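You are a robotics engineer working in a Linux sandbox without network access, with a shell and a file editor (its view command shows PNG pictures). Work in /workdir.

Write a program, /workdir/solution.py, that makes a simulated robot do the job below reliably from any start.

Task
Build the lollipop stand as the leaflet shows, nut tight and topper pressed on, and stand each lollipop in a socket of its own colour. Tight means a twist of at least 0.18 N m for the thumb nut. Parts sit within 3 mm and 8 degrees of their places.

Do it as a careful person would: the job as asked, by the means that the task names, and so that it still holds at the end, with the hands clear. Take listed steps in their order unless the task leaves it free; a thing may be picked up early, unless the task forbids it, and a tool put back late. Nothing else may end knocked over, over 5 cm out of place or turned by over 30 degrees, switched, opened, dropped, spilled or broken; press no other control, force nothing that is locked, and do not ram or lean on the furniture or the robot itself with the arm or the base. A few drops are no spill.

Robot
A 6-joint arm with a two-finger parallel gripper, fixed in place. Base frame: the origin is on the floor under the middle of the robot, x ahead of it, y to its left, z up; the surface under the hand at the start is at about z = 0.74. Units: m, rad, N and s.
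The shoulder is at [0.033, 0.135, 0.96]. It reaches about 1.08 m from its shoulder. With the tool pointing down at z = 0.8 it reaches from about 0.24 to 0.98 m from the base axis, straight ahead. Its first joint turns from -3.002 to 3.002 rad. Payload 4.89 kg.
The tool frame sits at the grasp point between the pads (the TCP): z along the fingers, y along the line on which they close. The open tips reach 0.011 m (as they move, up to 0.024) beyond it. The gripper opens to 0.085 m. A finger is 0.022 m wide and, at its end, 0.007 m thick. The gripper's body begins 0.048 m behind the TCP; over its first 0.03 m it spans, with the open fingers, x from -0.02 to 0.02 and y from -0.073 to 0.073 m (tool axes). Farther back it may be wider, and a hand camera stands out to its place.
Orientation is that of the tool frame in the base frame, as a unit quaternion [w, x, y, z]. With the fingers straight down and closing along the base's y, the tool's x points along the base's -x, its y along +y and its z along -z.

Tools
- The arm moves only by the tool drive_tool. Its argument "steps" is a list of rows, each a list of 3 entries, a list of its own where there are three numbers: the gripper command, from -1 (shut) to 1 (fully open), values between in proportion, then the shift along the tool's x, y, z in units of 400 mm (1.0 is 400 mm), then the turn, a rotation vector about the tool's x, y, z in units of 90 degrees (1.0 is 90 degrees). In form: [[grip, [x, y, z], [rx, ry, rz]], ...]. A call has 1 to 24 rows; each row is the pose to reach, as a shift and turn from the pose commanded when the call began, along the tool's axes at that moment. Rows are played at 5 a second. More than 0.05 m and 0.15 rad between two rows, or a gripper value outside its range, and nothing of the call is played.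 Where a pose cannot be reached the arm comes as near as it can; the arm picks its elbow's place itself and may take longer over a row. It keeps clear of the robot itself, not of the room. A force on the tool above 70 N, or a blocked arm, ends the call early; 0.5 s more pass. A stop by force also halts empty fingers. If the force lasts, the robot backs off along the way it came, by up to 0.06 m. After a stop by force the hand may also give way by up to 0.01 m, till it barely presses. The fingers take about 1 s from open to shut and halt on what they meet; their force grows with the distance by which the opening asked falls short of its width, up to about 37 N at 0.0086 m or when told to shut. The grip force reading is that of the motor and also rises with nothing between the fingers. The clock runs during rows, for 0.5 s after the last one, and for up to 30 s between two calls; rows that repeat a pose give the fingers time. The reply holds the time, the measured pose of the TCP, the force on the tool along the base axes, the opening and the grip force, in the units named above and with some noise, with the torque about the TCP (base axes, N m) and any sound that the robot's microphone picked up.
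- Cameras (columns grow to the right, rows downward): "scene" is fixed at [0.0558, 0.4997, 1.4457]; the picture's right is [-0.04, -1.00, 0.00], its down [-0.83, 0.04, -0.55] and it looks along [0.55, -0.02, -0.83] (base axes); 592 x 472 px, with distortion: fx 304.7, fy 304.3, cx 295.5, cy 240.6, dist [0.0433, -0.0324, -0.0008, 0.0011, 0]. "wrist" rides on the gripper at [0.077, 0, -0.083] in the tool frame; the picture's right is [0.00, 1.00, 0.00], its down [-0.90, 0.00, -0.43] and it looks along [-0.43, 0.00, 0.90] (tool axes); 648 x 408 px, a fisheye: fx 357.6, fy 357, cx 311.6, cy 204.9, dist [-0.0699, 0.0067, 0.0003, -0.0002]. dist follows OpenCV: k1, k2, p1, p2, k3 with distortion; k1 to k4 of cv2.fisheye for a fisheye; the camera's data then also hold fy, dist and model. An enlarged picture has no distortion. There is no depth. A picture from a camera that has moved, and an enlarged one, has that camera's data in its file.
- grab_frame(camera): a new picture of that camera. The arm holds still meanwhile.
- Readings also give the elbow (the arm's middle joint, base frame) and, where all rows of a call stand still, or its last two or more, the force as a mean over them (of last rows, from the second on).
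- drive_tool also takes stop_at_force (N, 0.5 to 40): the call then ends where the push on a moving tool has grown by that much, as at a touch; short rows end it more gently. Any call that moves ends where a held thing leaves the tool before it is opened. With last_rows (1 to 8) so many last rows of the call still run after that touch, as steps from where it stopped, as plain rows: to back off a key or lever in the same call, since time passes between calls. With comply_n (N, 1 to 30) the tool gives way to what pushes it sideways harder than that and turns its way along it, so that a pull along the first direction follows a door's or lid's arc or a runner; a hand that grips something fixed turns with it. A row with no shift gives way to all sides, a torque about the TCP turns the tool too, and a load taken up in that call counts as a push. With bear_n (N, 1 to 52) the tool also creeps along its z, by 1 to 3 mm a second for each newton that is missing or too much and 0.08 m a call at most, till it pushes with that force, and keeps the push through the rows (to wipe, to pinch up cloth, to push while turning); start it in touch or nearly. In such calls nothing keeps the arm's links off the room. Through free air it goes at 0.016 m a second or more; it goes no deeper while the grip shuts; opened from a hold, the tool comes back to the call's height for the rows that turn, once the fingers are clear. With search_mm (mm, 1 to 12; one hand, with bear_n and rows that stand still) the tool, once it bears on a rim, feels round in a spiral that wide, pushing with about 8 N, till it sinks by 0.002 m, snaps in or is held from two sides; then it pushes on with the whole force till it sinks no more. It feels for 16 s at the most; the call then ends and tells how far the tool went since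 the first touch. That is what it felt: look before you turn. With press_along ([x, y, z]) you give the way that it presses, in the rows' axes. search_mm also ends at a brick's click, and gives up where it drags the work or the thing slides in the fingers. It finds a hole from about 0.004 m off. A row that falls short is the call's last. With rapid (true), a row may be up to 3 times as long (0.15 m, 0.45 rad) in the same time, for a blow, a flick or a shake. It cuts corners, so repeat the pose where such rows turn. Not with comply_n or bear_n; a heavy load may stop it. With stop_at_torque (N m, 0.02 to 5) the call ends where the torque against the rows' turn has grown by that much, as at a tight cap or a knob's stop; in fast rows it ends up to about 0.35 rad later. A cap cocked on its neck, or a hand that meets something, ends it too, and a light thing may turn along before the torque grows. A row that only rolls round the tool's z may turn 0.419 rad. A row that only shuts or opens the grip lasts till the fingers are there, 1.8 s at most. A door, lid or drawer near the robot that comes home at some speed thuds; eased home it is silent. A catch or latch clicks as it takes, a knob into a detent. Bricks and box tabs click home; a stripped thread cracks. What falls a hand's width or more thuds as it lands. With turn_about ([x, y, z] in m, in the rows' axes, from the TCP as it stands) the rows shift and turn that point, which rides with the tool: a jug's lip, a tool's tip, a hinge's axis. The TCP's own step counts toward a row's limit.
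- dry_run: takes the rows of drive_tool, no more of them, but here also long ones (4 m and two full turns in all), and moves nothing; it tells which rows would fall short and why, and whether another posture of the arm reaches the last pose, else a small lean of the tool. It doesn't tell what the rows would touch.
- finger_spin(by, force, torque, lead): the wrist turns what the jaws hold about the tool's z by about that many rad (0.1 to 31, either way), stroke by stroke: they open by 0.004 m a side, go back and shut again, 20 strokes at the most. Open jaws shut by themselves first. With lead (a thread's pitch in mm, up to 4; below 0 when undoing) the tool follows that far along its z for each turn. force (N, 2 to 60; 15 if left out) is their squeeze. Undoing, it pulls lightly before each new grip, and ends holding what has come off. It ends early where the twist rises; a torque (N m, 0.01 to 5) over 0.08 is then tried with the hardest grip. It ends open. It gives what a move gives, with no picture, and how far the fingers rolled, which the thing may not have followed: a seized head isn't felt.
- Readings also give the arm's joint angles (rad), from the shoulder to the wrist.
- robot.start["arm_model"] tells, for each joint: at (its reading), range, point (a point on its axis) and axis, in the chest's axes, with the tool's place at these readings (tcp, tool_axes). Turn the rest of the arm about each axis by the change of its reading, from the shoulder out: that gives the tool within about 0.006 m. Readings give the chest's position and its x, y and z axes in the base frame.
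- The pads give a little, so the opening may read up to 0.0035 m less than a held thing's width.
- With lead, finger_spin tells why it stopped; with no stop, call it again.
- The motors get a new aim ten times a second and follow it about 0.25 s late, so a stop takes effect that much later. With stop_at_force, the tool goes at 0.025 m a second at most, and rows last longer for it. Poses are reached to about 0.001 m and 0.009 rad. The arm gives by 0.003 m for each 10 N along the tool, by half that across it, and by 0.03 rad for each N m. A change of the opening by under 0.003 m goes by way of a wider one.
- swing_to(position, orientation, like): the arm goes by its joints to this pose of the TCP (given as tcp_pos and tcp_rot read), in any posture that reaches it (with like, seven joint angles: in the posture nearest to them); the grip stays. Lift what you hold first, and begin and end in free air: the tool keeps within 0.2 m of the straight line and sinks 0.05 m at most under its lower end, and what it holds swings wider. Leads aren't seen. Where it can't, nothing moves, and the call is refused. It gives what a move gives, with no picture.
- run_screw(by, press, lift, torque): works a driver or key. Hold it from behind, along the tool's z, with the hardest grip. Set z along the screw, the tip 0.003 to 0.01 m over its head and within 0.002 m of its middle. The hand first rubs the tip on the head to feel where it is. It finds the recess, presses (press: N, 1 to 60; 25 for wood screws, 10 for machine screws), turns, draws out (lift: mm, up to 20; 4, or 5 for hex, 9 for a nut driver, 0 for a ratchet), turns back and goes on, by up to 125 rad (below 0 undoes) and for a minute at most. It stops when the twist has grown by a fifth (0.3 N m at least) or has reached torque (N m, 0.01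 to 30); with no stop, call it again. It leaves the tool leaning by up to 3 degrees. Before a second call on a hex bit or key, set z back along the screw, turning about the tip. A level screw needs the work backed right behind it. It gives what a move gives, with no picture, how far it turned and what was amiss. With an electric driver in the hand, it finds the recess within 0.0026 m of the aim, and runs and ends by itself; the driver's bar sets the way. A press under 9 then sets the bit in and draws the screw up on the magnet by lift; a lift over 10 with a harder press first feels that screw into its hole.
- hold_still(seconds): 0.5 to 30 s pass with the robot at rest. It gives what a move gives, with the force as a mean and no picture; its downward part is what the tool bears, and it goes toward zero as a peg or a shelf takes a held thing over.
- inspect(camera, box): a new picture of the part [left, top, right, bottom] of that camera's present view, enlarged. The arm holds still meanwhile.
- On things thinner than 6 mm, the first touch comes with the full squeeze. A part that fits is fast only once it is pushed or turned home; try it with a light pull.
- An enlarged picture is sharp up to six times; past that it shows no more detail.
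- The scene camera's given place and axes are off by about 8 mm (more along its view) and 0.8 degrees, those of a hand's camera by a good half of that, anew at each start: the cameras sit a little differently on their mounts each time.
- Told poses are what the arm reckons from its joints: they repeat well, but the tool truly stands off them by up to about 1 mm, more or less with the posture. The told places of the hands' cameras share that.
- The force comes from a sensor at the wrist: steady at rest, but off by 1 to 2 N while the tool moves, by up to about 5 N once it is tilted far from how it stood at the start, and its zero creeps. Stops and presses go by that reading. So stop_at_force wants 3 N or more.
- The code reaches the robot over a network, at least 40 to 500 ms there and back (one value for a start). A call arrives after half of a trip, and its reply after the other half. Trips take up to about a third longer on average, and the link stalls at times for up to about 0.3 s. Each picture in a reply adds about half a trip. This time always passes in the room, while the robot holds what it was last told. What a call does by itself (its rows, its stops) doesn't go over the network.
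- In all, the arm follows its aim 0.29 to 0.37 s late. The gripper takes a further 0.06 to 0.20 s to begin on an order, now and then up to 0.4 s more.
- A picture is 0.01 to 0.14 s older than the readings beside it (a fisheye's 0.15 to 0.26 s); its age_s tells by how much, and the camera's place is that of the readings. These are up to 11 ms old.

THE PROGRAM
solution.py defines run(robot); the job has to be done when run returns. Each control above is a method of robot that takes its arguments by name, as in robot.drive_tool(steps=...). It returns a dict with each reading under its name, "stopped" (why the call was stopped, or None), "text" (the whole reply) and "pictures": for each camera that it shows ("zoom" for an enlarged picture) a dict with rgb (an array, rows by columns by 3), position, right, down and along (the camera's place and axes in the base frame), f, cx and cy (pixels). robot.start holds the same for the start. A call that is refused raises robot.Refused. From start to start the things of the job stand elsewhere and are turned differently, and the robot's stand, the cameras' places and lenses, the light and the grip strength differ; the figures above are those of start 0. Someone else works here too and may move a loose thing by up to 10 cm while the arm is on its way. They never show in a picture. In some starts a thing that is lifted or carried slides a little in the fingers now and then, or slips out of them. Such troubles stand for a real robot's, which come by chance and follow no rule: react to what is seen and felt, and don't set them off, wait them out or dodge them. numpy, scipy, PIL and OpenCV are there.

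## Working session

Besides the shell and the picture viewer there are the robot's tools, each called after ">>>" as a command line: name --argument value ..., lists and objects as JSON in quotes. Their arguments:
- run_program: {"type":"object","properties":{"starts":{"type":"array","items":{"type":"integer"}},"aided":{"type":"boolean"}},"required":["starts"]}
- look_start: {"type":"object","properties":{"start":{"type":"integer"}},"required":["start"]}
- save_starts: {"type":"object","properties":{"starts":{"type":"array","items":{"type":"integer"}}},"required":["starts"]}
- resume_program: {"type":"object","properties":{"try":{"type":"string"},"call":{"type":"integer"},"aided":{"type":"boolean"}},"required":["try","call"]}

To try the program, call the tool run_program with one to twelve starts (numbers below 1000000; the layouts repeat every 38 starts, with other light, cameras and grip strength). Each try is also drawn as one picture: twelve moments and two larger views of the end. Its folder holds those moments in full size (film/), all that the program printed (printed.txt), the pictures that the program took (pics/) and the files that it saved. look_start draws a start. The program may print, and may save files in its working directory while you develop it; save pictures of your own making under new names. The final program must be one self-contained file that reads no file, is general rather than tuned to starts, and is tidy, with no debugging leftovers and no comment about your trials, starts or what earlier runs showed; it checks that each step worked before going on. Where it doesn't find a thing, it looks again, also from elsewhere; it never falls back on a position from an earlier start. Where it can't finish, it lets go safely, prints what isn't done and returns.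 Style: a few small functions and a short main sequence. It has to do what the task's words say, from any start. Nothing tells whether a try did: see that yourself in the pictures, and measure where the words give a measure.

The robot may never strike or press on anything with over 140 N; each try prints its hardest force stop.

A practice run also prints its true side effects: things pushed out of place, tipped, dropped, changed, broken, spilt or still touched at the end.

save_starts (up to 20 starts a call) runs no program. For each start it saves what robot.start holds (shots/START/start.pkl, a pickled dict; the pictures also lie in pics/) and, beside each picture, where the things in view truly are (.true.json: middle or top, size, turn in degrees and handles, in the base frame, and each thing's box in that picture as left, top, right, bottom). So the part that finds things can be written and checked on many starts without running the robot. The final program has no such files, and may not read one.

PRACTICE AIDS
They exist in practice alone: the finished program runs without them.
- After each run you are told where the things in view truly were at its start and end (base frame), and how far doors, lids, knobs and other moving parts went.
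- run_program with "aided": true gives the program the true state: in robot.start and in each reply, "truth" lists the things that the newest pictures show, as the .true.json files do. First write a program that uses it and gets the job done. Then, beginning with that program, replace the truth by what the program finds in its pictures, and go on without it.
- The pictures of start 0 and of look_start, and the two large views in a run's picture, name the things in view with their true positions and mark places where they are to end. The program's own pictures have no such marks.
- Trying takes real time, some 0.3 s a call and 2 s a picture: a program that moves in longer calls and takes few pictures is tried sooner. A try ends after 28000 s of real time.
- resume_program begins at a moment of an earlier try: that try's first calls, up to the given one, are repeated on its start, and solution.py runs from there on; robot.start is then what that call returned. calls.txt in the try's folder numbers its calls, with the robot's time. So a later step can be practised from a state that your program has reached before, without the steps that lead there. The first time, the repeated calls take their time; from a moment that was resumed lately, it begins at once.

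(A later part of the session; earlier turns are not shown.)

```bash
cd /workdir/dev/src && cat 30_detect.py
```

```text
# ---------------------------------------------------------------- finding things in pictures

FLAT = (0.01, 0.01, 0.0003, 0.001, 0.001, 0.2)
RESTING = (0.006, 0.006, 0.001, 0.01, 0.01, 0.15)
PROPPED = (0.006, 0.006, 0.006, 0.08, 0.08, 0.15)
LEANING = (0.006, 0.006, 0.005, 0.25, 0.25, 0.15)
LYING = (0.003, 0.006, 0.006, 0.15, 0.06, 1e-6)
ON_POST = (0.001, 0.001, 0.001, 0.01, 0.01, 0.05)
IN_SOCKET = (0.001, 0.001, 0.001, 0.05, 0.05, 0.05)


def ground_grid(views, height, step):
    """Points at this height, all over what the views show."""
    rims = []
    for view in views:
        corners = view.lift(np.array(list(product(*[(0, size) for size in view.blind.shape[::-1]]))), height)
        rims.append(np.clip(corners, place_of(view.camera) - 240 * step, place_of(view.camera) + 240 * step))
    low, high = np.min(rims, (0, 1)), np.max(rims, (0, 1))
    x, y = np.meshgrid(np.arange(low[0], high[0] + step, step), np.arange(low[1], high[1] + step, step))
    return np.stack([x, y, np.full_like(x, height)], -1)


def colour_at(view, colour, points):
    return sample(view.masks[colour] * (1 - view.blind), view.project(points))


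def round_patches(view, kind, height):
    """The most likely middles of round patches of a kind's colour and size."""
    grid = ground_grid([view], height, kind.radius / 5)
    rings = np.hypot(*np.mgrid[-8:9, -8:9])
    inner, outer = rings < 4.6, (rings > 5.9) & (rings < 8.1)
    kernel = inner / inner.sum() - 0.8 * outer / outer.sum()
    score = cv2.GaussianBlur(cv2.filter2D(colour_at(view, kind.colour, grid), -1, kernel), (3, 3), 0.6)
    peaks = (score > 0.3) & (score == cv2.dilate(score, np.ones((9, 9))))
    return grid[peaks][np.argsort(-score[peaks])[:kind.count + 4]]


def colour_match(view, poses, shape):
    """For each pose: the share of points inside the pieces that show the piece's colour."""
    shares = []
    weights = np.clip(1.4 * (np.arange(24) * 0.755 % 1) - 0.2, 0, 1)[:, None]
    for piece in shape:
        if piece.colour in view.masks:
            picked = (np.arange(24) * 0.57 % 1 * len(piece.points)).astype(int)
            inside = weights * piece.points[picked] + (1 - weights) * piece.points[::-1][picked]
            inside = 0.92 * inside + 0.08 * piece.points.mean(0)
            shares.append(colour_at(view, piece.colour, apply(poses, inside)).mean(-1))
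    return np.mean(shares, 0)


def on_its_side(tilt):
    return np.sin(tilt) > 0.8


def resting_poses(kind, spot, tilt):
    """Poses of a part whose middle is at or near this spot; a lying part's x points down."""
    yaws = np.radians(np.arange(0, 360, 4) if on_its_side(tilt) else np.arange(0, 180, 5) if kind.keyed else [0])
    axes = turn(yaws[:, None] * UP) @ turn([0, tilt, 0])
    steps = np.arange(-6, 7) * {LONG_SLEEVE: 0.004, NUT_ON_EDGE: 0.001}.get(kind, 0)
    offsets = np.unique(list(product(steps, steps, [0])), axis=0)
    offsets = offsets[np.argsort(apart(offsets, 0))]
    return (frame(spot + offsets[:, None], axes) @ frame(-kind.middle * UP)).reshape(-1, 4, 4)


def as_seen(kind, tilt):
    """How a part looks at this tilt: a socket hides most of a stick; a nut on edge shows its boss, not its hole."""
    if kind.is_lollipop and tilt < 0.4:
        return replace(kind, shape=kind.shape[:-1])
    return NUT_ON_EDGE if kind is NUT and on_its_side(tilt) else kind


def refit(thing, views, reach, floor):
    """The thing as these views show it, starting from where it was thought to be. If it seems sunk
    into the floor, it lies higher up along the line of sight."""
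    kind, tilt = thing.kind, tilt_of(thing.pose)
    shape = as_seen(kind, tilt).shape
    if on_its_side(tilt):
        plays = [LYING]
    elif kind.keyed:
        plays = [RESTING, PROPPED]
    else:
        plays = [LEANING] if np.sin(tilt) > 0.1 or kind.has_ball else [RESTING, LEANING]
    best = Thing(kind, thing.pose, -1)
    for play in plays:
        if best.score < 0.85:
            pose, score = fit(shape, thing.pose, views, play, reach, frame(thing.middle, thing.pose[:3, :3]))
            if score > best.score + 0.1:
                best = Thing(kind, pose, score)
    sunk = floor.rise(best.middle[None], 0) + min(kind.rests, key=lambda rest: abs(rest[0] - tilt))[1]
    ray = place_of(views[0].camera) - best.middle
    return Thing(kind, shifted(best.pose, max(sunk, 0) * ray / ray[2]), best.score)


def guesses_in(view, kind, level):
    """Rough poses for each place where the view seems to show this kind of part, resting at this level."""
    for tilt, height in kind.rests:
        looks = as_seen(kind, tilt)
        for spot in round_patches(view, looks, level + height):
            poses = resting_poses(looks, spot, tilt)
            match = colour_match(view, poses, looks.shape)
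            if match.max() > 0.3 and view.shows(spot):
                yield poses[match.argmax()]
                if looks is NUT_ON_EDGE:
                    yield Thing(kind, poses[match.argmax()]).reversed.pose


def guesses_in_rack(view, kind, rack):
    for _, mouth in RACK.sockets * kind.is_lollipop:
        pose = rack.pose @ frame(mouth - SOCKET_DEPTH * UP)
        if colour_match(view, pose, kind.shape[:2]) > 0.55:
            yield pose


def overlap(a, b):
    """Whether two things would fill the same space."""
    cores = [thing.middle + np.linspace(-1, 1, 5)[:, None] * axis_of(thing.pose)
             * max(0, thing.kind.length - thing.kind.middle - thing.kind.radius) for thing in (a, b)]
    return np.linalg.norm(cores[0][:, None] - cores[1], axis=2).min() < max(a.kind.radius, b.kind.radius) + 0.006


def likeliest(things, counts):
    """The best of these sightings: one to a place, and no more of a kind than its count."""
    kept = []
    for thing in sorted(things, key=lambda thing: -thing.score):
        if not any(overlap(thing, other) for other in kept) \
                and sum(other.kind is thing.kind for other in kept) < counts[thing.kind]:
            kept.append(thing)
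    return kept


def find_rectangle(views, colour, size, yaws, grid, allowed=1):
    """The pose of the rectangle on this grid that is best filled with a colour and ringed by the table."""
    step = grid[0, 1, 0] - grid[0, 0, 0]
    inside, table = (np.max([colour_at(view, name, grid) for view in views], 0) for name in (colour, "table"))
    half = int(np.hypot(*size) / 2 / step) + 5
    cells = step * np.stack(np.meshgrid(*2 * [np.arange(-half, half + 1)], [0]), -1)[:, :, 0]
    found = []
    for yaw in yaws:
        beyond = (abs(cells @ turn(yaw * UP))[..., :2] - np.divide(size, 2)).max(-1)
        inner, outer = beyond < 0, (beyond > 0) & (beyond < 3 * step)
        score = allowed * (cv2.filter2D(inside, -1, inner / inner.sum()) + cv2.filter2D(table, -1, outer / outer.sum()))
        found.append((score.max(), yaw, grid.reshape(-1, 3)[score.argmax()]))
    score, yaw, spot = max(found, key=lambda entry: entry[0])
    if score < 1:
        raise Trouble("the rack, the tray or the leaflet is not in sight")
    return frame(spot * [1, 1, 0] + TABLE * UP, turn(yaw * UP))


def best_fit(shape, poses, views, play, reach):
    return max((fit(shape, pose, views, play, reach) for pose in poses), key=lambda entry: entry[1])


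def find_fixtures(views):
    """The rack, the tray, the leaflet that stands behind the rack, and the wall behind that."""
    grid, yaws = ground_grid(views, TABLE + 0.008, 0.006), np.radians(np.arange(0, 180, 3))
    board = find_rectangle(views, "wood", (0.218, 0.159), yaws, grid)
    rack = Thing(RACK, *best_fit(RACK.shape, spun(board, [0, np.pi]), views, FLAT, 0.008))
    views = [view.behind(solids_of([rack])) for view in views]
    board = find_rectangle(views, "wood", (0.274, 0.051), yaws, grid)
    tray = Thing(TRAY, *fit(TRAY.shape, board, views, FLAT, 0.008))
    front = rack.pose if place_of(rack.pose) @ rack.pose[:3, 1] > 0 else spun(rack.pose, np.pi)
    behind_rack = (abs(apply(inv(front), grid)[..., :2] - [0, 0.25]) < [0.4, 0.2]).all(-1)
    yaws = bearing(front[:3, 0]) + np.radians(np.arange(-20, 21, 2))
    edge = find_rectangle(views, "white", (0.436, 0.04), yaws, grid, behind_rack) @ frame([0, -0.02, 0])
    leaflet = Thing(LEAFLET, *fit(LEAFLET.shape, edge, views, FLAT, 0.03))
    return [rack, tray, leaflet, Thing(WALL, frame(place_of(leaflet.pose), front[:3, :3]))]


def bare_places(views):
    """Points with nothing but table around them, well away from its edges."""
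    grid = ground_grid(views, TABLE, 0.01)
    table = np.max([colour_at(view, "table", grid) for view in views], 0)
    inland = cv2.erode(cv2.dilate(table, np.ones((19, 19))), np.ones((39, 39)), borderValue=0)
    return grid[::3, ::3][(cv2.erode(table, np.ones((7, 7))) * inland)[::3, ::3] > 0.5]


def find_foot(view):
    """The pose of the foot's disc, or None."""
    fits = [fit([DISC], frame(spot - FOOT.middle * UP), [view], (0.02, 0.02, 0.005, 1e-6, 1e-6, 1e-6), 0.015)
            for spot in round_patches(view, FOOT, TABLE + FOOT.middle)]
    return next((pose for pose, score in fits if score > 0.5), None)


def find_fingertips(views, guess):
    """The pixel of the shut fingers' edge: their outline is the one thing that is never table."""
    solid = np.uint8(np.mean([view.masks["table"] for view in views], 0) < 0.1)
    labels = cv2.connectedComponents(cv2.morphologyEx(solid, cv2.MORPH_OPEN, np.ones((9, 9))))[1]
    fingers = labels == labels[int(guess[1]) + 60, int(guess[0])]
    top = np.argmax(fingers.sum(1) > 20)
    tips = np.array([np.flatnonzero(fingers[top + 10]).mean(), top])
    if np.linalg.norm(tips - guess) > 60:
        raise Trouble("the fingertips are not in sight")
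    return tips


def calibrate(views, tips, tips_pixel):
    """The error of the camera's given pose, and the foot's pose, from views of the foot. `tips` holds
    the place of the fingertips for each view."""
    discs = [find_foot(view) for view in views]
    if any(disc is None for disc in discs):
        raise Trouble("the foot is not in sight")
    matches = [match_edges(view, disc, [DISC], 0.002) for view, disc in zip(views, discs)]
    play = np.array([0.005] * 3 + [0.01] * 3 + [0.02, 0.02, 0.001])
    middle = np.mean([place_of(disc) for disc in discs], 0) * [1, 1, 0] + TABLE * UP

    def errors(state):
        fix, foot = twist((state * play)[:6]), frame(middle + (state * play)[6:])
        rims = [misses(edges._replace(view=edges.view.moved(fix)), foot)[edges.clear] for edges in matches]
        seen = np.mean([view.moved(fix).project(point) for view, point in zip(views, tips)], 0)
        return np.concatenate([*rims, np.tile(seen - tips_pixel, 30), state])

    state = least_squares(errors, np.zeros(9), loss="soft_l1", f_scale=0.7).x
    if np.percentile(abs(errors(state)), 85) > 1.2:
        raise Trouble("the pictures of the foot disagree")
    return twist((state * play)[:6]), frame(middle + (state * play)[6:])


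def stick_end(view, pose, expected):
    """The pixel at which a lollipop's stick ends: its grey and both of its edges run up to there.
    Where it hardly stands out from what is behind it, the end nearest to the expected one wins."""
    spine = along(pose, np.arange(0.05, -0.035, -0.0004)[:, None])
    pixels, scale = view.project(spine), view.f / view.depth(spine)
    onward = unit(pixels[-1] - pixels[0])
    across = onward[::-1] * [1, -1] * scale[:, None]
    lines = pixels + np.multiply.outer([0, 0.0013, -0.0013, 0.0027, -0.0027, 0.0041, -0.0041], across)
    core, inner, outer, beyond = np.split(cv2.blur(sample(view.rgb, lines), (3, 1)), [1, 3, 5])

    def contrast(step):
        return np.minimum(np.linalg.norm(step, axis=-1) / (0.25 * view.level), 1)

    tint = core[0] / (core[0].sum(1, keepdims=True) + 6)
    foreign = np.linalg.norm(tint - np.median(tint[:40], 0), axis=1) > 0.05
    edged = [0.7, 0.3] @ np.sort(np.minimum(contrast(outer - inner), contrast(2 * outer - inner - beyond)), 0)
    ended = contrast(np.roll(core[0], 2, 0) - np.roll(core[0], -2, 0))
    strayed = np.minimum(abs((pixels - view.project(expected)) @ onward) / scale / 0.004, 1)
    return pixels[(np.cumsum(np.where(foreign, -2, edged - 0.45)) + 3 * ended - 4 * strayed).argmax()]


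def fit_held(thing, tool, view):
    """A held part as the view shows it; it may have slid, or turned between the pads."""
    kind, ball = thing.kind, thing.kind.has_ball

    def pivot(pose):
        x = unit(np.cross(tool[:3, 1], axis_of(pose)))
        return frame(along(pose, kind.grip), np.column_stack([x, np.cross(axis_of(pose), x), axis_of(pose)]))

    def swung(pose, angles, about=(0, 1, 0)):
        return pivot(pose) @ frame(np.zeros(3), turn(np.outer(angles, about))) @ inv(pivot(pose)) @ pose

    def fitted(guess, play, reach):
        """A pose that hides much of the outline is not the better for it."""
        pose, score = fit(kind.shape, guess, [view], play, reach, pivot(guess))
        now, before = (sum(len(part[1]) for part in outline(view, each, kind.shape)) for each in (pose, thing.pose))
        return pose, score * min(1, 1.2 * now / max(before, 1))

    snug = (0.001, 0.0007, 0.0015, 0.06 if ball else 0.01, 0.1 if ball else 0.02, 0.05 if kind.keyed else 1e-6)
    loose = (0.006, 0.001, 0.006, 0.2 if ball else 0.02, 0.2, 0.1 if kind.keyed else 1e-6)
    others = [(guess, snug, 0.004) for guess in swung(thing.pose, [0.08, -0.08, 0.16, -0.16], (1, 0, 0)) if ball]
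    others += [(guess, loose, 0.012) for guess in swung(thing.pose, [0, 0.2, -0.2, 0.45, -0.45, 0.8, -0.8])]
    best, score = fitted(thing.pose, snug, 0.006)
    for way in others:
        if score < 0.72 and (other := fitted(*way))[1] > score + 0.15:
            best, score = other
    if kind.is_lollipop and min(axis_of(best) @ axis_of(tool), axis_of(thing.pose) @ axis_of(tool)) < -0.4:
        guesses = swung(best, np.linspace(-0.6, 0.6, 241))
        end = stick_end(view, best, place_of(thing.pose))
        off = np.linalg.norm(view.project(place_of(guesses)) - end, axis=1) / view.scale(place_of(best))
        guess = guesses[np.hypot(off / 0.0005, angle_between(axis_of(guesses), axis_of(thing.pose)) / 0.1).argmin()]
        best, score = fitted(guess, snug, 0.0015)
    return Thing(kind, best, score)
```

```bash
cd /workdir/dev/src && cat 60_job.py
```

```text
# ---------------------------------------------------------------- picking up and putting down

NUDGES = 0.0012 * np.array([(0, 0), (0, 0), (1, 0), (-1, 0), (0, 1), (0, -1), (2, 0), (-2, 0)])


def backed_off(tool, rise=0.0):
    return shifted(tool, rise * UP - BACK_OFF * axis_of(tool))


def approach(arm, scene, tool):
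    if close_to(tool, arm.pose):
        arm.slide(tool)
    else:
        arm.travel(tool, scene.relief())


def measure_hold(arm):
    """See how the held part sits between the fingers. Returns the view without that part."""
    kind = arm.held.kind
    view = arm.look(NEAR if kind.is_lollipop else WIDE)
    seen = fit_held(Thing(kind, arm.pose @ arm.held.pose), arm.pose, view)
    if seen.score < (0.6 if kind.is_lollipop else 0.5):
        raise Trouble(f"the {kind.name} is not seen in the hand")
    arm.held = Thing(kind, inv(arm.pose) @ seen.pose, seen.score)
    return view.behind(solids_of([seen]))


def grasp(arm, scene, thing, grip):
    """Feel the way down to a grip, shut the fingers and lift."""
    kind, nearly = grip.kind, shifted(grip.tool, -0.008 * axis_of(grip.tool))
    scene.failed_grips.append(grip.tool)
    rows = line([arm.aim, backed_off(grip.tool), nearly], 0.005) + line([nearly, grip.tool], 0.002)
    if arm.drive(rows, stop_at_force=5):
        if np.linalg.norm(place_of(arm.pose) - place_of(grip.tool)) > 0.004:
            raise Trouble(f"something is in the way of the fingers at the {kind.name}")
        arm.slide(shifted(arm.pose, 0.001 * UP))
    arm.set_gap(0)
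    scene.loose.remove(thing)
    if not max(kind.width - 0.005, kind.width / 2) < arm.width < kind.width + 0.003:
        arm.set_gap(grip.gap)
        raise Trouble(f"the fingers did not close on the {kind.name}")
    scene.failed_grips.pop()
    arm.held = Thing(kind, inv(arm.pose) @ thing.pose)
    if kind.reversible and axis_of(arm.held.pose)[0] > 0.35:
        arm.held = arm.held.reversed
    arm.slide(within_reach(shifted(arm.aim, 0.07 * UP)))


def pick(arm, scene, thing, goals):
    """Take a thing up, after a close look at it. Returns the spots that it may go to."""
    for looks in range(4):
        grip, spots = plan_pick(scene, thing, goals, arm.pose)
        if grip.cost == np.inf:
            raise Trouble(f"there is no way to grip the {thing.kind.name}")
        arm.gap, above = grip.gap, within_reach(backed_off(grip.tool, 0.045))
        settled = looks == 3 or looks > 0 and close_to(above, arm.pose)
        approach(arm, scene, above)
        if settled:
            break
        scene.confirm(thing, arm.look())
    grasp(arm, scene, thing, grip)
    measure_hold(arm)
    return spots


def standoff(arm, scene, spot, tool):
    """A pose near a spot from which the camera sees both the held part and where it is to go. Over a
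    tier, it sees the end of a stick against the socket's colour."""
    if spot.host in (None, scene.rack):
        return shifted(tool, (spot.depth + 0.03) * UP)
    if spot.host is not scene.foot:
        sight = apply(tool, EYE)[0] - place_of(spot.pose)
        return shifted(tool, (spot.depth - 0.006) * UP + 0.02 * sight / sight[2])
    aside = unit(-tool[:3, 0] * [1, 1, 0]) * (0.015 if arm.held.kind.keyed else arm.held.kind.radius + 0.015)
    return within_reach(made_safe(shifted(tool, (spot.depth + 0.02) * UP + aside), scene.relief(), arm.points))


def lower(arm, spot, tool):
    """Feel the way down to a tool pose, slowly where the part may meet an edge. Returns whether the
    part is so far on its way that it can only end on its seat."""
    kind, edges = arm.held.kind, np.array([spot.depth, spot.depth + POST_TOP - STUD_TOP, 0])
    heights = [spot.depth + 0.005]
    while heights[-1] > -0.001:
        heights.append(max(heights[-1] - (0.0015 if abs(edges - heights[-1]).min() < 0.008 else 0.005), -0.001))
    rows = [shifted(tool, height * UP) for height in heights]
    arm.slide(shifted(tool, (arm.aim[2, 3] - tool[2, 3]) * UP), rows[0])
    arm.sounds = ""
    arm.drive(rows, stop_at_force=4 if kind.is_lollipop else 8)
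    short = arm.pose[2, 3] - tool[2, 3]
    if kind.is_lollipop and spot.host:
        return short < spot.depth / 2 and (spot.host.kind is RACK or runs_into_socket(arm, spot))
    last_edge = edges[1] if edges[1] > 0.001 else edges[0]
    return short < max(0.004, last_edge - 0.015) or "snap" in arm.sounds


def runs_into_socket(arm, spot):
    """Whether the held lollipop's pale stick is seen to cover a coloured socket's mouth, but not its wall."""
    head = solids_of([Thing(arm.held.kind, arm.pose @ arm.held.pose)])[:1]
    view, mouth = arm.look(NEAR).behind(head), along(spot.pose, spot.depth)
    away = unit((mouth - place_of(view.camera)) * [1, 1, 0])
    middles = mouth + [0.003 * away, -0.0072 * away - 0.002 * UP]
    rgb = sample(view.rgb, view.project(middles + np.linspace(-0.004, 0.004, 17)[:, None, None] * np.cross(UP, away)))
    saturation = cv2.blur(1 - rgb.min(-1) / (rgb.max(-1) + 1), (1, 3))
    at_mouth, at_wall = saturation.min(0) / saturation[:, 1].max()
    return view.shows(mouth) and at_mouth < 0.6 and at_wall > 0.5


def let_go(arm, gap):
    """Open the fingers and back away; a part that could roll off first comes to rest between them."""
    held, arm.held = arm.held, None
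    if tilt_of(arm.pose @ held.pose) > 0.5:
        arm.set_gap(min(gap, held.kind.width + 0.006))
        arm.call("hold_still", seconds=2)
    arm.set_gap(gap)
    arm.slide(backed_off(arm.aim), within_reach(backed_off(arm.aim, 0.04)))


def put(arm, scene, spots):
    """Carry the held part to the best of these spots and leave it there. Returns that spot."""
    kind, seen, nudges = arm.held.kind, None, list(NUDGES)
    for _ in range(2 * len(NUDGES)):
        grip, spot = plan_put(scene, kind, arm.held.pose, spots, arm.pose)
        if grip.cost == np.inf or not nudges:
            break
        near = standoff(arm, scene, spot, grip.tool)
        if spot is seen and close_to(near, arm.pose, 0.005):
            nudge = unit(grip.tool[:3, :2].T * [1, 1, 0]).T @ nudges.pop(0)
            if lower(arm, spot, shifted(grip.tool, nudge)):
                let_go(arm, grip.gap)
                return spot
            arm.slide(shifted(arm.aim, (near[2, 3] - arm.aim[2, 3]) * UP), near)
            spot.onward += 0 if spot.host else HALT_COST
        approach(arm, scene, near)
        view, seen = measure_hold(arm), spot
        if spot.host:
            scene.fit_host(spot.host, view)
    raise Trouble(f"the {kind.name} does not go into its place")


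def move_part(arm, scene, thing, goals):
    """Pick a thing up, put it on a goal or a halt, and see that it stays. Returns whether it was a goal."""
    kind, spot = thing.kind, put(arm, scene, pick(arm, scene, thing, goals))
    view, thing = arm.look(), Thing(kind, spot.pose)
    if spot not in goals:
        scene.loose.append(thing)
        scene.confirm(thing, view)
    elif scene.shows(thing, [view]):
        scene.stand.append(thing)
    else:
        raise Trouble(f"the {kind.name} did not stay where it was put")
    return spot in goals


def way_out(scene, thing):
    """The shift that frees a fallen thing: on a tier, to the rim between two sockets; else away from the foot."""
    if not (tier := scene.tier_under(thing)):
        return 0.035 * heading(bearing(thing.middle - scene.foot.middle))
    mouths = apply(tier.pose, [mouth for _, mouth in tier.kind.sockets])
    outward = heading(bearing(mouths[np.argsort(apart(mouths, thing.middle))[:2]].mean(0) - tier.middle))
    return (tier.middle + (tier.kind.radius - 0.006) * outward - thing.middle) * [1, 1, 0]


def draw_out(arm, scene, thing):
    """Press the shut fingers on a thing that the stand keeps from being gripped, and draw it clear."""
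    way = way_out(scene, thing)
    press = plan_press(scene, thing, way)
    if press.cost < np.inf:
        arm.gap = 0
        arm.travel(shifted(press.tool, 0.02 * UP), scene.relief())
        scene.loose.remove(thing)
        if arm.drive(line([arm.aim, shifted(press.tool, -0.012 * UP)], 0.0015), stop_at_force=4):
            rows = 3 * [arm.aim] + line([arm.aim, shifted(arm.aim, way)], 0.002)
            arm.drive(rows, bear_n=4, press_along=(-arm.aim[2, :3]).tolist())
        arm.slide(shifted(arm.aim, 0.02 * UP))
        raise Trouble(f"the {thing.kind.name} has fallen too close to the stand")


def withdraw(arm, scene):
    """Get the hand away from whatever it was at, and set down on the bare table what it holds."""
    arm.drive(line([arm.aim, within_reach(shifted(arm.aim, 0.05 * UP) if arm.held else backed_off(arm.aim, 0.03))]))
    if arm.held:
        kind = arm.held.kind
        halts = [spot for spot in scene.halts(kind, Relief(solids_of(scene.things()))) if not spot.host]
        if not halts:
            raise Trouble(f"there is no room to set the {kind.name} down")
        grip = plan_put(scene, kind, arm.held.pose, halts, arm.pose)[0]
        place = place_of(halts[0].pose) * [1, 1, 0] + (TABLE + tip_reach(kind.width) + 0.002) * UP
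        tool = grip.tool if grip.cost < np.inf else tool_pose(place, -UP, np.float64(0))
        arm.travel(shifted(tool, 0.09 * UP), ALOFT)
        arm.drive(line([arm.aim, tool], 0.002), stop_at_force=4)
        scene.loose.append(Thing(NAMED[kind.name], arm.pose @ arm.held.pose))
        let_go(arm, kind.width + 0.018)


def is_in_place(arm, scene, thing, views):
    """Whether a part is seen on the stand. A lollipop that these views may hide is also looked for from above."""
    seen = scene.shows(thing, views)
    if not seen and thing.kind.is_lollipop:
        arm.travel(lookout(thing.middle + (thing.middle - scene.foot.middle) * [0.5, 0.5, 0], 1.06, angle=0), ALOFT)
        seen = scene.shows(thing, [arm.look()])
    return seen


def review(arm, scene):
    """Look at the stand from all sides and bring the scene up to date. Returns the views."""
    views, arm.gap = [], 0
    for pose in foot_poses(place_of(scene.foot.pose)):
        arm.travel(pose, ALOFT)
        views.append(arm.look())
    scene.find_stand(views)
    if len(scene.tiers) < 2 and (foot := find_post(arm, scene.foot.pose)).score > SURE:
        scene.foot.pose = foot.pose
    scene.stand = [thing for thing in scene.stand if not thing.in_socket or is_in_place(arm, scene, thing, views)]
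    for view in views:
        scene.observe(view)
    return views


def take_stock(arm, scene):
    """Withdraw and review, again if that meets with trouble itself."""
    for _ in range(3):
        try:
            withdraw(arm, scene)
            return review(arm, scene)
        except Trouble as trouble:
            failure = trouble
    raise failure


# ---------------------------------------------------------------- the job

TRIES = 12
TIGHT = 0.23  # N m at the wrist, with a margin for its sensor
FIRM, SEATED = 0.32, 0.47  # twists that the nut bears only once it is home: for a while, or at all


def look_closer(arm, scene, thing):
    """Make sure of a thing from above, and from a side where the stand does not hide it."""
    lean, arm.gap = np.interp(apart(thing.middle, SHOULDER), [0.7, 1.1], [0, 0.5]), 0
    poses = [lookout(thing.middle, 1.06, roll, lean) for roll in (0, -1.3, 1.3, -2.6, 2.6)]
    arm.travel(max(poses, key=lambda pose: min(apart(apply(pose, EYE)[0], scene.foot.middle), 0.15)), ALOFT)
    scene.confirm(thing, arm.look())


def seek(arm, scene, kind, spare):
    """Look about until all but `spare` parts of a kind are known for sure: closer at what may be one,
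    else all over the table."""
    poses = [pose for turned in (0.1, -0.5, 0.5) for pose in survey_poses(place_of(scene.foot.pose), turned)]
    while poses and scene.missing(kind) > spare:
        unsure = [thing for thing in scene.loose_parts(kind) if thing.score <= SURE and scene.doubted(thing) < 2]
        if unsure:
            with suppress(NotThere):
                look_closer(arm, scene, unsure[0])
        else:
            arm.gap = 0
            arm.travel(poses.pop(0), ALOFT)
            scene.observe(arm.look())


def route_cost(arm, scene, thing, goals, without=()):
    scene = copy(scene)
    scene.loose = [other for other in scene.loose if other not in without]
    return plan_pick(scene, thing, goals, arm.pose)[0].cost


def first_move(arm, scene, things, goals):
    """The easiest of these things with its goals, or else a neighbour that blocks one. None if there is neither."""
    costs = [route_cost(arm, scene, thing, goals) for thing in things]
    if min(costs, default=np.inf) < np.inf:
        return things[np.argmin(costs)], goals
    for thing in things:
        others = sorted(scene.loose, key=lambda other: apart(other.middle, thing.middle))[1:]
        near = [other for other in others if apart(other.middle, thing.middle) < 0.3]
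        if route_cost(arm, scene, thing, goals, near) < np.inf:
            alone = [other for other in near if route_cost(arm, scene, thing, goals, [other]) < np.inf]
            for other in alone + near:
                if route_cost(arm, scene, other, []) < np.inf:
                    return other, []
    return None


def next_move(arm, scene, kind, goals):
    """The thing to move next, and its goals, to get a part of this kind to one of these."""
    seek(arm, scene, kind, kind.count - sum(thing.kind is kind for thing in scene.stand) - 1)
    if not (things := scene.loose_parts(kind)):
        raise DeadEnd(f"the {kind.name} is not in sight")
    if not (move := first_move(arm, scene, things, goals)):
        look_closer(arm, scene, things[0])
        if apart(things[0].middle, scene.foot.middle) < 0.15:
            draw_out(arm, scene, things[0])
        raise DeadEnd(f"there is no way to bring the {kind.name} to its place")
    return move


def bring(arm, scene, kind, goals):
    """Take a part of this kind to one of the goals, through halts and troubles as they come."""
    failure, tries = None, 0
    while tries < TRIES:
        try:
            if failure:
                views = take_stock(arm, scene)
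                for thing in (Thing(kind, goal.pose) for goal in goals):
                    if scene.missing(kind) > 0 and is_in_place(arm, scene, thing, views):
                        scene.stand.append(thing)
                        return
                for tier in scene.tiers:
                    scene.discover(views, tier)
            if move_part(arm, scene, *next_move(arm, scene, kind, goals)):
                return
            failure, tries = None, tries + 1
        except Trouble as trouble:
            failure, tries = trouble, tries + trouble.tries
    raise Trouble(failure or f"the {kind.name} was set down too often")


def is_trapped(scene, thing):
    """Whether the stand, as it grows, would make a loose thing hard or impossible to grip."""
    fixtures, stand = [scene.rack, scene.leaflet, scene.foot], scene.stand_before(thing.kind)
    now, later = (pick_options(thing, solids_of(things)).cost.min() for things in (fixtures, fixtures + stand))
    return later > now + 5


def hardest_socket(scene, foot):
    """What the lower tier's least accessible socket would cost if the foot had this pose. It is the better,
    the more leans of the hand can serve it."""
    stand = stacked_on(foot)
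    relief, costs = Relief(solids_of(stand + [scene.leaflet, scene.wall])), []
    for kind, spots in free_sockets([], stand[:2]).items():
        tools = np.array([spot.pose for spot in spots])[:, None, None] @ holds(kind)[0][3:6]
        costs += [cost.min() + 2 * np.isinf(cost).sum() for cost in judge(relief, kind, tools).cost.min(2)]
    return max(costs)


def in_the_way(things, site):
    """Those things that the foot would meet at this pose."""
    return [thing for thing in things if Relief(solids_of([thing])).rise(along(site, 0.004)[None], 0.085) > 0]


def better_site(scene):
    """A pose close by for the foot, if the leaflet or the arm's reach bars a socket where it is."""
    if hardest_socket(scene, scene.foot.pose) < np.inf:
        return None
    shifts = np.concatenate([distance * heading(np.arange(12) * np.pi / 6) for distance in (0.045, 0.08, 0.12)])
    sites = [site for site in shifted(scene.foot.pose, shifts) if not in_the_way([scene.rack, scene.tray], site)]
    costs = [hardest_socket(scene, site) + 50 * apart(place_of(site), scene.foot.middle)
             + 2 * len(in_the_way(scene.loose, site)) for site in sites]
    return sites[np.argmin(costs)] if min(costs, default=np.inf) < np.inf else None


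def move_foot(arm, scene, site):
    """Take the foot by its flat post, just clear of the table, to this pose."""
    tools = spun(scene.foot.pose @ frame((POST_TOP - 0.008) * UP, turn([np.pi, 0, 0])), [0, np.pi])
    tool, arm.gap = tools[abs(posture(tools).roll).argmin()], 0.04
    goal = site @ inv(scene.foot.pose) @ tool
    arm.travel(shifted(tool, 0.07 * UP), scene.relief())
    if not arm.drive(line([arm.aim, tool], 0.004), stop_at_force=5):
        arm.set_gap(0)
        if arm.width > 0.004:
            arm.drive(line([arm.aim, shifted(tool, 0.006 * UP), shifted(goal, 0.006 * UP), goal], 0.003))
            for thing in scene.stand:
                thing.pose = goal @ inv(tool) @ thing.pose
        arm.set_gap(0.04)
    arm.slide(shifted(arm.aim, 0.04 * UP))
    take_stock(arm, scene)


def make_room(arm, scene):
    """Make sure where all parts are. While it can still be done, shift the foot if a socket would be out
    of reach, and move away what lies by it or behind it."""
    kinds = list(LOOSE)
    for _ in range(TRIES):
        try:
            while kinds:
                seek(arm, scene, kinds.pop(), 0)
            site = better_site(scene)
            awkward = [] if site is None else in_the_way(scene.loose, site)
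            trapped = (thing for thing in scene.loose if is_trapped(scene, thing))
            if site is not None and not awkward:
                move_foot(arm, scene, site)
            elif move := first_move(arm, scene, [*awkward, *trapped], []):
                move_part(arm, scene, *move)
            else:
                return
        except Trouble:
            take_stock(arm, scene)


def spin_nut(arm, scene, tool):
    """Spin the nut down its thread until it begins to bear."""
    arm.gap = NUT.width + 0.016
    arm.travel(shifted(tool, 0.04 * UP), scene.relief())
    arm.drive(line([arm.aim, tool], 0.003), stop_at_force=5)
    for _ in range(4):
        if arm.call("finger_spin", by=31, force=15, torque=0.12, lead=1.0)["stopped"]:
            break
    arm.aim = arm.pose


def twist_home(arm, tool):
    """Turn the nut on in small steps until it seats hard or the pads slide down it, pressing as the twist
    grows so that the stand stays put. Returns whether the nut came to bear the twist that makes it tight."""
    arm.slide(tool, spun(tool, -2.0))
    idle, twists = arm.torque, np.zeros(1)
    arm.set_gap(0)
    while twists.max() < SEATED and sum(twists > FIRM) < 12 and posture(arm.aim).roll < 2.6 \
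            and arm.pose[2, 3] > tool[2, 3] - 0.01:
        arm.drive(2 * [spun(arm.aim, 0.035)], bear_n=float(np.interp(twists[-1], [0.2, FIRM], [3, 11])))
        twists = np.append(twists, arm.torque - idle)
    arm.set_gap(NUT.width + 0.016)
    arm.aim = arm.pose
    arm.slide(shifted(arm.aim, 0.06 * UP))
    return sum(twists > TIGHT) > 3 or twists.max() >= SEATED


def tighten(arm, scene):
    """Make the nut tight, and see that it has come all the way down."""
    nut = scene.stand[-1]
    for _ in range(3):
        tool = tool_pose(along(scene.foot.pose, NUT_TIGHT + 0.029), -UP, np.float64(0))
        spin_nut(arm, scene, shifted(tool, 0.002 * UP))
        tight = twist_home(arm, tool)
        views = take_stock(arm, scene)
        guesses = [shifted(scene.foot.pose, height * UP) for height in (NUT_TIGHT, STACK[NUT])]
        nut.pose = best_fit(NUT.shape, guesses, views, (0.0005, 0.0005, 0.003, 1e-6, 1e-6, 1e-6), 0.004)[0]
        if tight and nut.pose[2, 3] - guesses[0][2, 3] < 0.0025:
            return
    raise Trouble("the thumb nut does not get tight")


def press_topper(arm, scene):
    """Press on the topper with shut fingers, harder each time, until it has been heard to snap on."""
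    top = tool_pose(along(scene.foot.pose, STACK[TOPPER] + TOPPER.length + tip_reach(0)), -UP, np.float64(0))
    for force in (15, 30):
        if "snap" not in arm.sounds:
            arm.gap = 0
            arm.travel(shifted(top, 0.015 * UP), scene.relief())
            arm.drive(line([arm.aim, shifted(top, -0.015 * UP)], 0.001), stop_at_force=force)
            arm.slide(shifted(top, 0.03 * UP))
    if "snap" not in arm.sounds:
        raise Trouble("the topper does not snap on")


def build_stand(arm, scene):
    for kind, height in STACK.items():
        if kind is LARGE_TIER:
            make_room(arm, scene)
        bring(arm, scene, kind, [Spot(frame(height * UP), scene.foot, STUD_TOP - height)])
        if kind is NUT:
            tighten(arm, scene)
    press_topper(arm, scene)


def fill_tier(arm, scene, tier):
    """Stand lollipops in a tier, the easiest first."""
    given_up = set()
    while free := {kind: goals for kind, goals in free_sockets(scene.stand, [tier]).items() if kind not in given_up}:
        kind = min(free, key=lambda kind: min([route_cost(arm, scene, thing, free[kind])
                                               for thing in scene.loose_parts(kind)], default=np.inf))
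        try:
            bring(arm, scene, kind, free[kind])
        except Trouble:
            given_up.add(kind)
            take_stock(arm, scene)


def stand_lollipops(arm, scene):
    """Fill the lower tier, then the upper one, and see that every socket has its lollipop."""
    for _ in range(2):
        for tier in scene.tiers:
            fill_tier(arm, scene, tier)
        take_stock(arm, scene)
        if not free_sockets(scene.stand, scene.tiers):
            return
    raise Trouble("not every socket has its lollipop")


def give_up(arm, scene, trouble):
    """Let go safely and say what is not done."""
    placed = [thing.kind for thing in scene.stand] if scene else []
    left = [kind.name for kind in LOOSE for _ in range(kind.count - placed.count(kind))]
    print(f"Not done: {trouble}. Still to place: {', '.join(left) or 'nothing'}.")
    try:
        withdraw(arm, scene)
    except Trouble as another:
        print(f"The hand is not clear: {another}")


def run(robot):
    arm, scene = Arm(robot), None
    try:
        scene = survey(arm)
        build_stand(arm, scene)
        stand_lollipops(arm, scene)
    except Exception as trouble:
        give_up(arm, scene, trouble)
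```

```bash
cd /workdir/dev/src && cat 40_plan.py
```

```text
# ---------------------------------------------------------------- keeping clear

BACK_OFF, MAX_REACH = 0.025, 0.808


class Relief:
    """How high things stand over each point of the table. Whatever is above it can come straight down."""

    CELL, CORNER, SIZE = 0.002, np.array([-0.8, -1.4]), 1400

    def __init__(self, solids, ground=TABLE):
        self.solids, self.ground, self.maps = sorted(solids, key=lambda points: points[:, 2].max()), ground, {}

    def widened(self, margin):
        if margin not in self.maps:
            heights = self.maps[margin] = np.full((self.SIZE, self.SIZE), self.ground, np.float32)
            for points in self.solids:
                rim = cv2.convexHull(np.int32(16 * (points[:, :2] - self.CORNER) / self.CELL))
                top = max(points[:, 2].max(), self.ground)
                cv2.fillConvexPoly(heights, rim, top, shift=4)
                cv2.polylines(heights, [rim], True, top, int(2 * margin / self.CELL), shift=4)
        return self.maps[margin]

    def rise(self, points, margin):
        """How far each set of points has to rise to clear what stands within this margin of it."""
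        cells = np.int32((points[..., :2] - self.CORNER) / self.CELL + 0.5).clip(0, self.SIZE - 1)
        return (self.widened(margin)[cells[..., 1], cells[..., 0]] - points[..., 2]).max(-1)


ALOFT = Relief([], TABLE + 0.265)  # over everything that belongs on the table


def skin(solids, spacing):
    """Points all over the faces of these lofts."""
    points = []
    for corners in solids:
        counts = [int(np.linalg.norm(np.diff(corners, axis=axis), axis=-1).max() / spacing) + 2 for axis in range(3)]
        grid = np.einsum("ai,bj,ck,ijkd->abcd", *[np.linspace([1, 0], [0, 1], count) for count in counts], corners)
        outside = np.ones(counts, bool)
        outside[1:-1, 1:-1, 1:-1] = False
        points.append(grid[outside])
    return np.concatenate(points)


@lru_cache(None)
def finger_points(width, gap):
    """Where the fingers pass between this opening and this grip."""
    return skin(finger_solids(gap) + finger_solids(width)[:2] + finger_solids(width)[4:6], 0.007)


def part_points(kind):
    rims = np.concatenate([piece.points[::3] for piece in kind.shape])
    return np.concatenate([rims * scale for scale in (1, 0.75, 0.5, 0.25)])


BODY_POINTS = skin(BODY_SOLIDS + CAMERA_SOLIDS, 0.014)
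BODY_POINTS = np.concatenate([BODY_POINTS, BODY_POINTS - BACK_OFF * UP])
HAND_POINTS = np.concatenate([BODY_POINTS, finger_points(0, FULL_GAP)])


def line(poses, step=0.04):
    """Rows along these poses, at most a step and 0.13 rad apart."""
    poses = np.asarray(poses)
    turns = rotvec_of(np.swapaxes(poses[:-1, :3, :3], 1, 2) @ poses[1:, :3, :3])
    shifts = np.diff(place_of(poses), axis=0)
    efforts = np.maximum(np.linalg.norm(shifts, axis=1) / step, np.linalg.norm(turns, axis=1) / 0.13) + 1e-9
    ends = np.cumsum(efforts)
    marks = np.linspace(0, ends[-1], int(ends[-1]) + 2)[1:]
    leg = np.searchsorted(ends, marks).clip(0, len(ends) - 1)
    share = (1 - (ends[leg] - marks) / efforts[leg])[:, None]
    return list(frame(place_of(poses[leg]) + share * shifts[leg], poses[leg, :3, :3] @ turn(share * turns[leg])))


def within_reach(tools):
    """These poses, drawn toward the shoulder where they are too far and away from it where too near."""
    for _ in range(5):
        arm = posture(tools)
        outward = np.maximum(-arm.room, 0) - np.maximum(arm.reach - MAX_REACH - 0.003, 0)
        tools = shifted(tools, outward[..., None] * unit((place_of(tools) - SHOULDER) * [1, 1, 0]))
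    return tools


def made_safe(tools, relief, points):
    """These poses, raised until the arm and these points of the tool are well clear."""
    rise = np.maximum(relief.rise(apply(tools, points), 0.016) + 0.02, relief.rise(posture(tools).links, 0.07) + 0.07)
    return shifted(tools, np.maximum(rise, 0)[..., None] * UP)


def crossing(start, end, relief, points):
    """Rows that take the tool straight up, over whatever is in the way, and straight down."""
    ends = np.array([start, end])
    rolls, offsets = posture(ends).roll, place_of(ends) - SHOULDER
    size = max(apart(*offsets) / 0.015, abs(rolls[1] - rolls[0]) / 0.1, angle_between(*axis_of(ends)) / 0.06)
    blend = np.linspace([1, 0], [0, 1], int(size) + 2)
    level = blend @ offsets * [1, 1, 0]
    level = unit(level) * np.maximum(apart(level, 0), blend @ np.minimum(apart(offsets, 0), 0.45))[:, None]
    tools = tool_pose(SHOULDER + level + blend @ offsets * UP, unit(blend @ axis_of(ends)), blend @ rolls)
    for _ in range(2):
        heights = maximum_filter1d(made_safe(tools, relief, points)[:, 2, 3], 5)
        tools[:, 2, 3] = np.minimum(np.maximum.accumulate(heights), np.maximum.accumulate(heights[::-1])[::-1])
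        tools = within_reach(tools)
    up, down = (within_reach(shifted(low, np.linspace(0, high[2, 3] - low[2, 3], 8)[1:, None] * UP))
                for low, high in ((start, tools[0]), (end, tools[-1])))
    return line([start, *up, tools[0]]) + line(tools) + line([tools[-1], *down[::-1], end])


# ---------------------------------------------------------------- choosing how to hold a part

LEANS, SPINS = np.radians(np.arange(-10, 131, 10)), np.radians(np.arange(0, 360, 10))
OPENINGS = ((0.018, 0.005, 0), (0.014, 0.002, 0.7), (0.007, 0.002, 2))  # beyond the part's width, margin, cost
SKEWS = [(np.pi, 1.1, 3, 2)] + [(side * skew, 0.8, most, cost) for side in (-1, 1)  # turn, range of leans, cost
                                for skew, most, cost in ((0.55, 3, 2), (0.8, 1.3, 5))]
HALT_COST = 6

Grip = namedtuple("Grip", "cost tool gap kind")


@dataclass(eq=False)
class Spot:
    """Where a part may be put: a pose on a host, or on the table without one."""
    seat: np.ndarray
    host: Thing = None
    depth: float = 0  # how far the part slides on to its seat
    onward: float = 0  # the cost of taking it on from there

    @property
    def pose(self):
        return self.host.pose @ self.seat if self.host else self.seat


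@lru_cache(None)
def holds(kind):
    """Tool poses in a part's frame, for each lean from its axis and each spin about it, with what each
    lean costs. A ball's stem should be in the camera's sight; to be laid down it may also be gripped askew."""
    axes = turn(np.outer(np.pi - LEANS, [0, 1, 0]))
    pad = 0.0013 + PAD_HALF * (abs(np.cos(LEANS)) + abs(np.sin(LEANS)))
    heights = np.where(LEANS < 1.6, np.maximum(kind.grip, pad), np.minimum(kind.grip, kind.length - pad))
    middles = np.outer(heights, UP) + [kind.aside, 0, 0]
    leaning = frame(middles - (tip_reach(kind.width) - PAD_HALF) * axes[:, :, 2], axes)
    by_stick = kind.width < 0.01
    costs = np.where(by_stick & (LEANS < 1.1), np.inf, 8 * kind.has_ball * np.maximum(0.4 - LEANS, 0))
    ways = [(leaning, costs)]
    for skew, least, most, cost in SKEWS[:1 if by_stick else None] * kind.has_ball:
        chosen = leaning[(least < LEANS) & (LEANS < most)]
        ways.append((spun(chosen, skew), np.full(len(chosen), cost)))
    leaning, costs = map(np.concatenate, zip(*ways))
    return spun(np.eye(4), SPINS) @ leaning[:, None], costs[:, None]


def judge(relief, kind, tools):
    """For each tool pose: its cost (endless where it won't do), the pose raised as far as the
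    fingers need, and the opening to use there."""
    arm, tilt, skew = posture(tools), np.pi - tilt_of(tools), abs(tools[..., 2, 1])
    raised = posture(shifted(tools, 0.06 * UP))
    reach, room = np.maximum(arm.reach, raised.reach), np.minimum(arm.room, raised.room)
    strain = ((tilt / 0.7) ** 2 + (skew / 0.2) ** 2 + 0.1 * abs(arm.roll) + (np.maximum(reach - 0.76, 0) / 0.04) ** 2
              + (np.maximum(0.06 - room, 0) / 0.04) ** 2)
    good = (tilt < 1.02) & (skew < 0.38) & (reach < MAX_REACH) & (room > 0) & (abs(arm.roll) < 3)
    for margin, cost in ((0.07, 3), (0.06, 4), (0.05, np.inf)):
        strain[good] += np.where(relief.rise(arm.links[good], margin) > -margin, cost, 0)
    good[good] = relief.rise(apply(tools[good], BODY_POINTS), 0.008) < -0.006
    most_rise = 0.0085 if kind.has_ball else min(0.006, 0.35 * kind.length)
    costs, rises = np.full((2, len(OPENINGS)) + good.shape, np.inf)
    for level, (extra, margin, cost) in enumerate(OPENINGS):
        fingers = apply(tools[good], finger_points(kind.width, kind.width + extra))
        rises[level][good] = rise = np.maximum(relief.rise(fingers, margin) + 0.0012, 0)
        costs[level][good] = np.where(rise < most_rise, strain[good] + cost + rise / 0.003, np.inf)
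    best = costs.argmin(0)
    rise = np.minimum(np.take_along_axis(rises, best[None], 0)[0], 1)
    return Grip(costs.min(0), shifted(tools, rise[..., None] * UP), kind.width + np.array(OPENINGS)[best, 0], kind)


def effort(tools, present):
    """The cost of getting to these tool poses."""
    rolled = abs(posture(tools).roll - posture(present).roll)
    tilted = angle_between(axis_of(tools), axis_of(present))
    return 0.3 * rolled + 0.6 * tilted + 2 * apart(place_of(tools), place_of(present)) + (rolled + tilted > 0.1)


def cheapest(grips, extra):
    total = grips.cost + extra
    best = np.unravel_index(total.argmin(), total.shape)
    return Grip(total[best], grips.tool[best], grips.gap[best], grips.kind)


def cost_of_spot(relief, kind, spot):
    """The cost of putting a part there, for each hold that it may come in."""
    cost = judge(relief, kind, spot.pose @ holds(kind)[0]).cost
    if kind.keyed and spot.host:
        return np.minimum(cost, np.roll(cost, len(SPINS) // 2, 1))
    return cost.min(1, keepdims=True) + 0 * SPINS


def pick_options(thing, obstacles):
    """Every grip on a thing where it is. A ring that lies on its side may be stood on either end."""
    kind, ends = thing.kind, [thing]
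    if kind.keyed:
        obstacles = obstacles + [piece.points for piece in thing.pieces if piece.colour not in (None, "hole")]
    if kind.reversible and on_its_side(tilt_of(thing.pose)):
        ends.append(thing.reversed)
    grips = judge(Relief(obstacles), kind, np.array([end.pose for end in ends])[:, None, None] @ holds(kind)[0])
    return grips._replace(cost=grips.cost + holds(kind)[1])


def plan_route(scene, thing, obstacles, goals, present):
    """The best grip on a thing, and the spots to take it to: the goals and, where it has to change
    its hold on the way, halts. Without goals, any halt will do."""
    kind, relief, picks = thing.kind, Relief(obstacles), pick_options(thing, obstacles)
    onward = reduce(np.minimum, [cost_of_spot(relief, kind, goal) for goal in goals], np.inf)
    direct = cheapest(picks, onward).cost <= picks.cost.min() + HALT_COST + 2
    later = relief if goals else Relief(obstacles + solids_of(scene.stand_before(kind)))
    halts = [] if direct else scene.halts(kind, later)
    costs = [cost_of_spot(later, kind, halt) for halt in halts]
    for _ in range(3):
        for halt, cost in zip(halts, costs):
            halt.onward = HALT_COST + (cost + holds(kind)[1] + (onward if goals else 0)).min()
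            onward = np.minimum(onward, cost + halt.onward)
    failures = sum(close_to(picks.tool, tool) for tool in scene.failed_grips)
    return cheapest(picks, onward + effort(picks.tool, present) + 20 * failures), goals + halts


def plan_pick(scene, thing, goals, present):
    """The best route for a thing. One that is hemmed in is first lifted out by its stick or with the pads' edge."""
    obstacles = solids_of(scene.things(but=thing))
    plans = [plan_route(scene, thing, obstacles, goals, present)]
    for kind in OTHER_GRIPS.get(thing.kind, []) if plans[0][0].cost > 30 else []:
        onward = min([cost_of_spot(Relief(obstacles), thing.kind, goal).min() for goal in goals], default=0)
        grip, halts = plan_route(scene, Thing(kind, thing.pose), obstacles, [], present)
        plans.append((grip._replace(cost=grip.cost + 20 + onward), halts))
    return min(plans, key=lambda plan: plan[0].cost)


def plan_press(scene, thing, way):
    """The best pose from which shut fingers can draw a thing this way: on its middle, or else its stick or edge."""
    if thing.kind.is_lollipop:
        spots = along(thing.pose, np.array([[thing.kind.middle], [0.03], [0.008]]))
    else:
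        spots = thing.middle + np.outer([0, 0.4, 0.8], thing.kind.radius * unit(way))
    tops = spots + np.outer(Relief(solids_of([thing])).rise(spots[:, None], 0.002), UP)
    relief, tools = Relief(solids_of(scene.things(but=thing))), frame(tops)[:, None, None] @ holds(FINGERTIPS)[0]
    onward = judge(relief, FINGERTIPS, shifted(tools, way)).cost + 3 * np.arange(3)[:, None, None]
    return cheapest(judge(relief, FINGERTIPS, tools), onward)


def plan_put(scene, kind, hold, spots, present):
    """The best of these spots for a part that has this pose in the hand, and the grip that leaves it there."""
    relief, options = Relief(solids_of(scene.things())), [(Grip(np.inf, None, None, kind), None)]
    for spot in spots:
        tools = spun(spot.pose, np.array([0, np.pi]) if kind.keyed and spot.host else SPINS) @ inv(hold)
        options.append((cheapest(judge(relief, kind, tools), spot.onward + effort(tools, present)), spot))
    return min(options, key=lambda option: option[0].cost)
```

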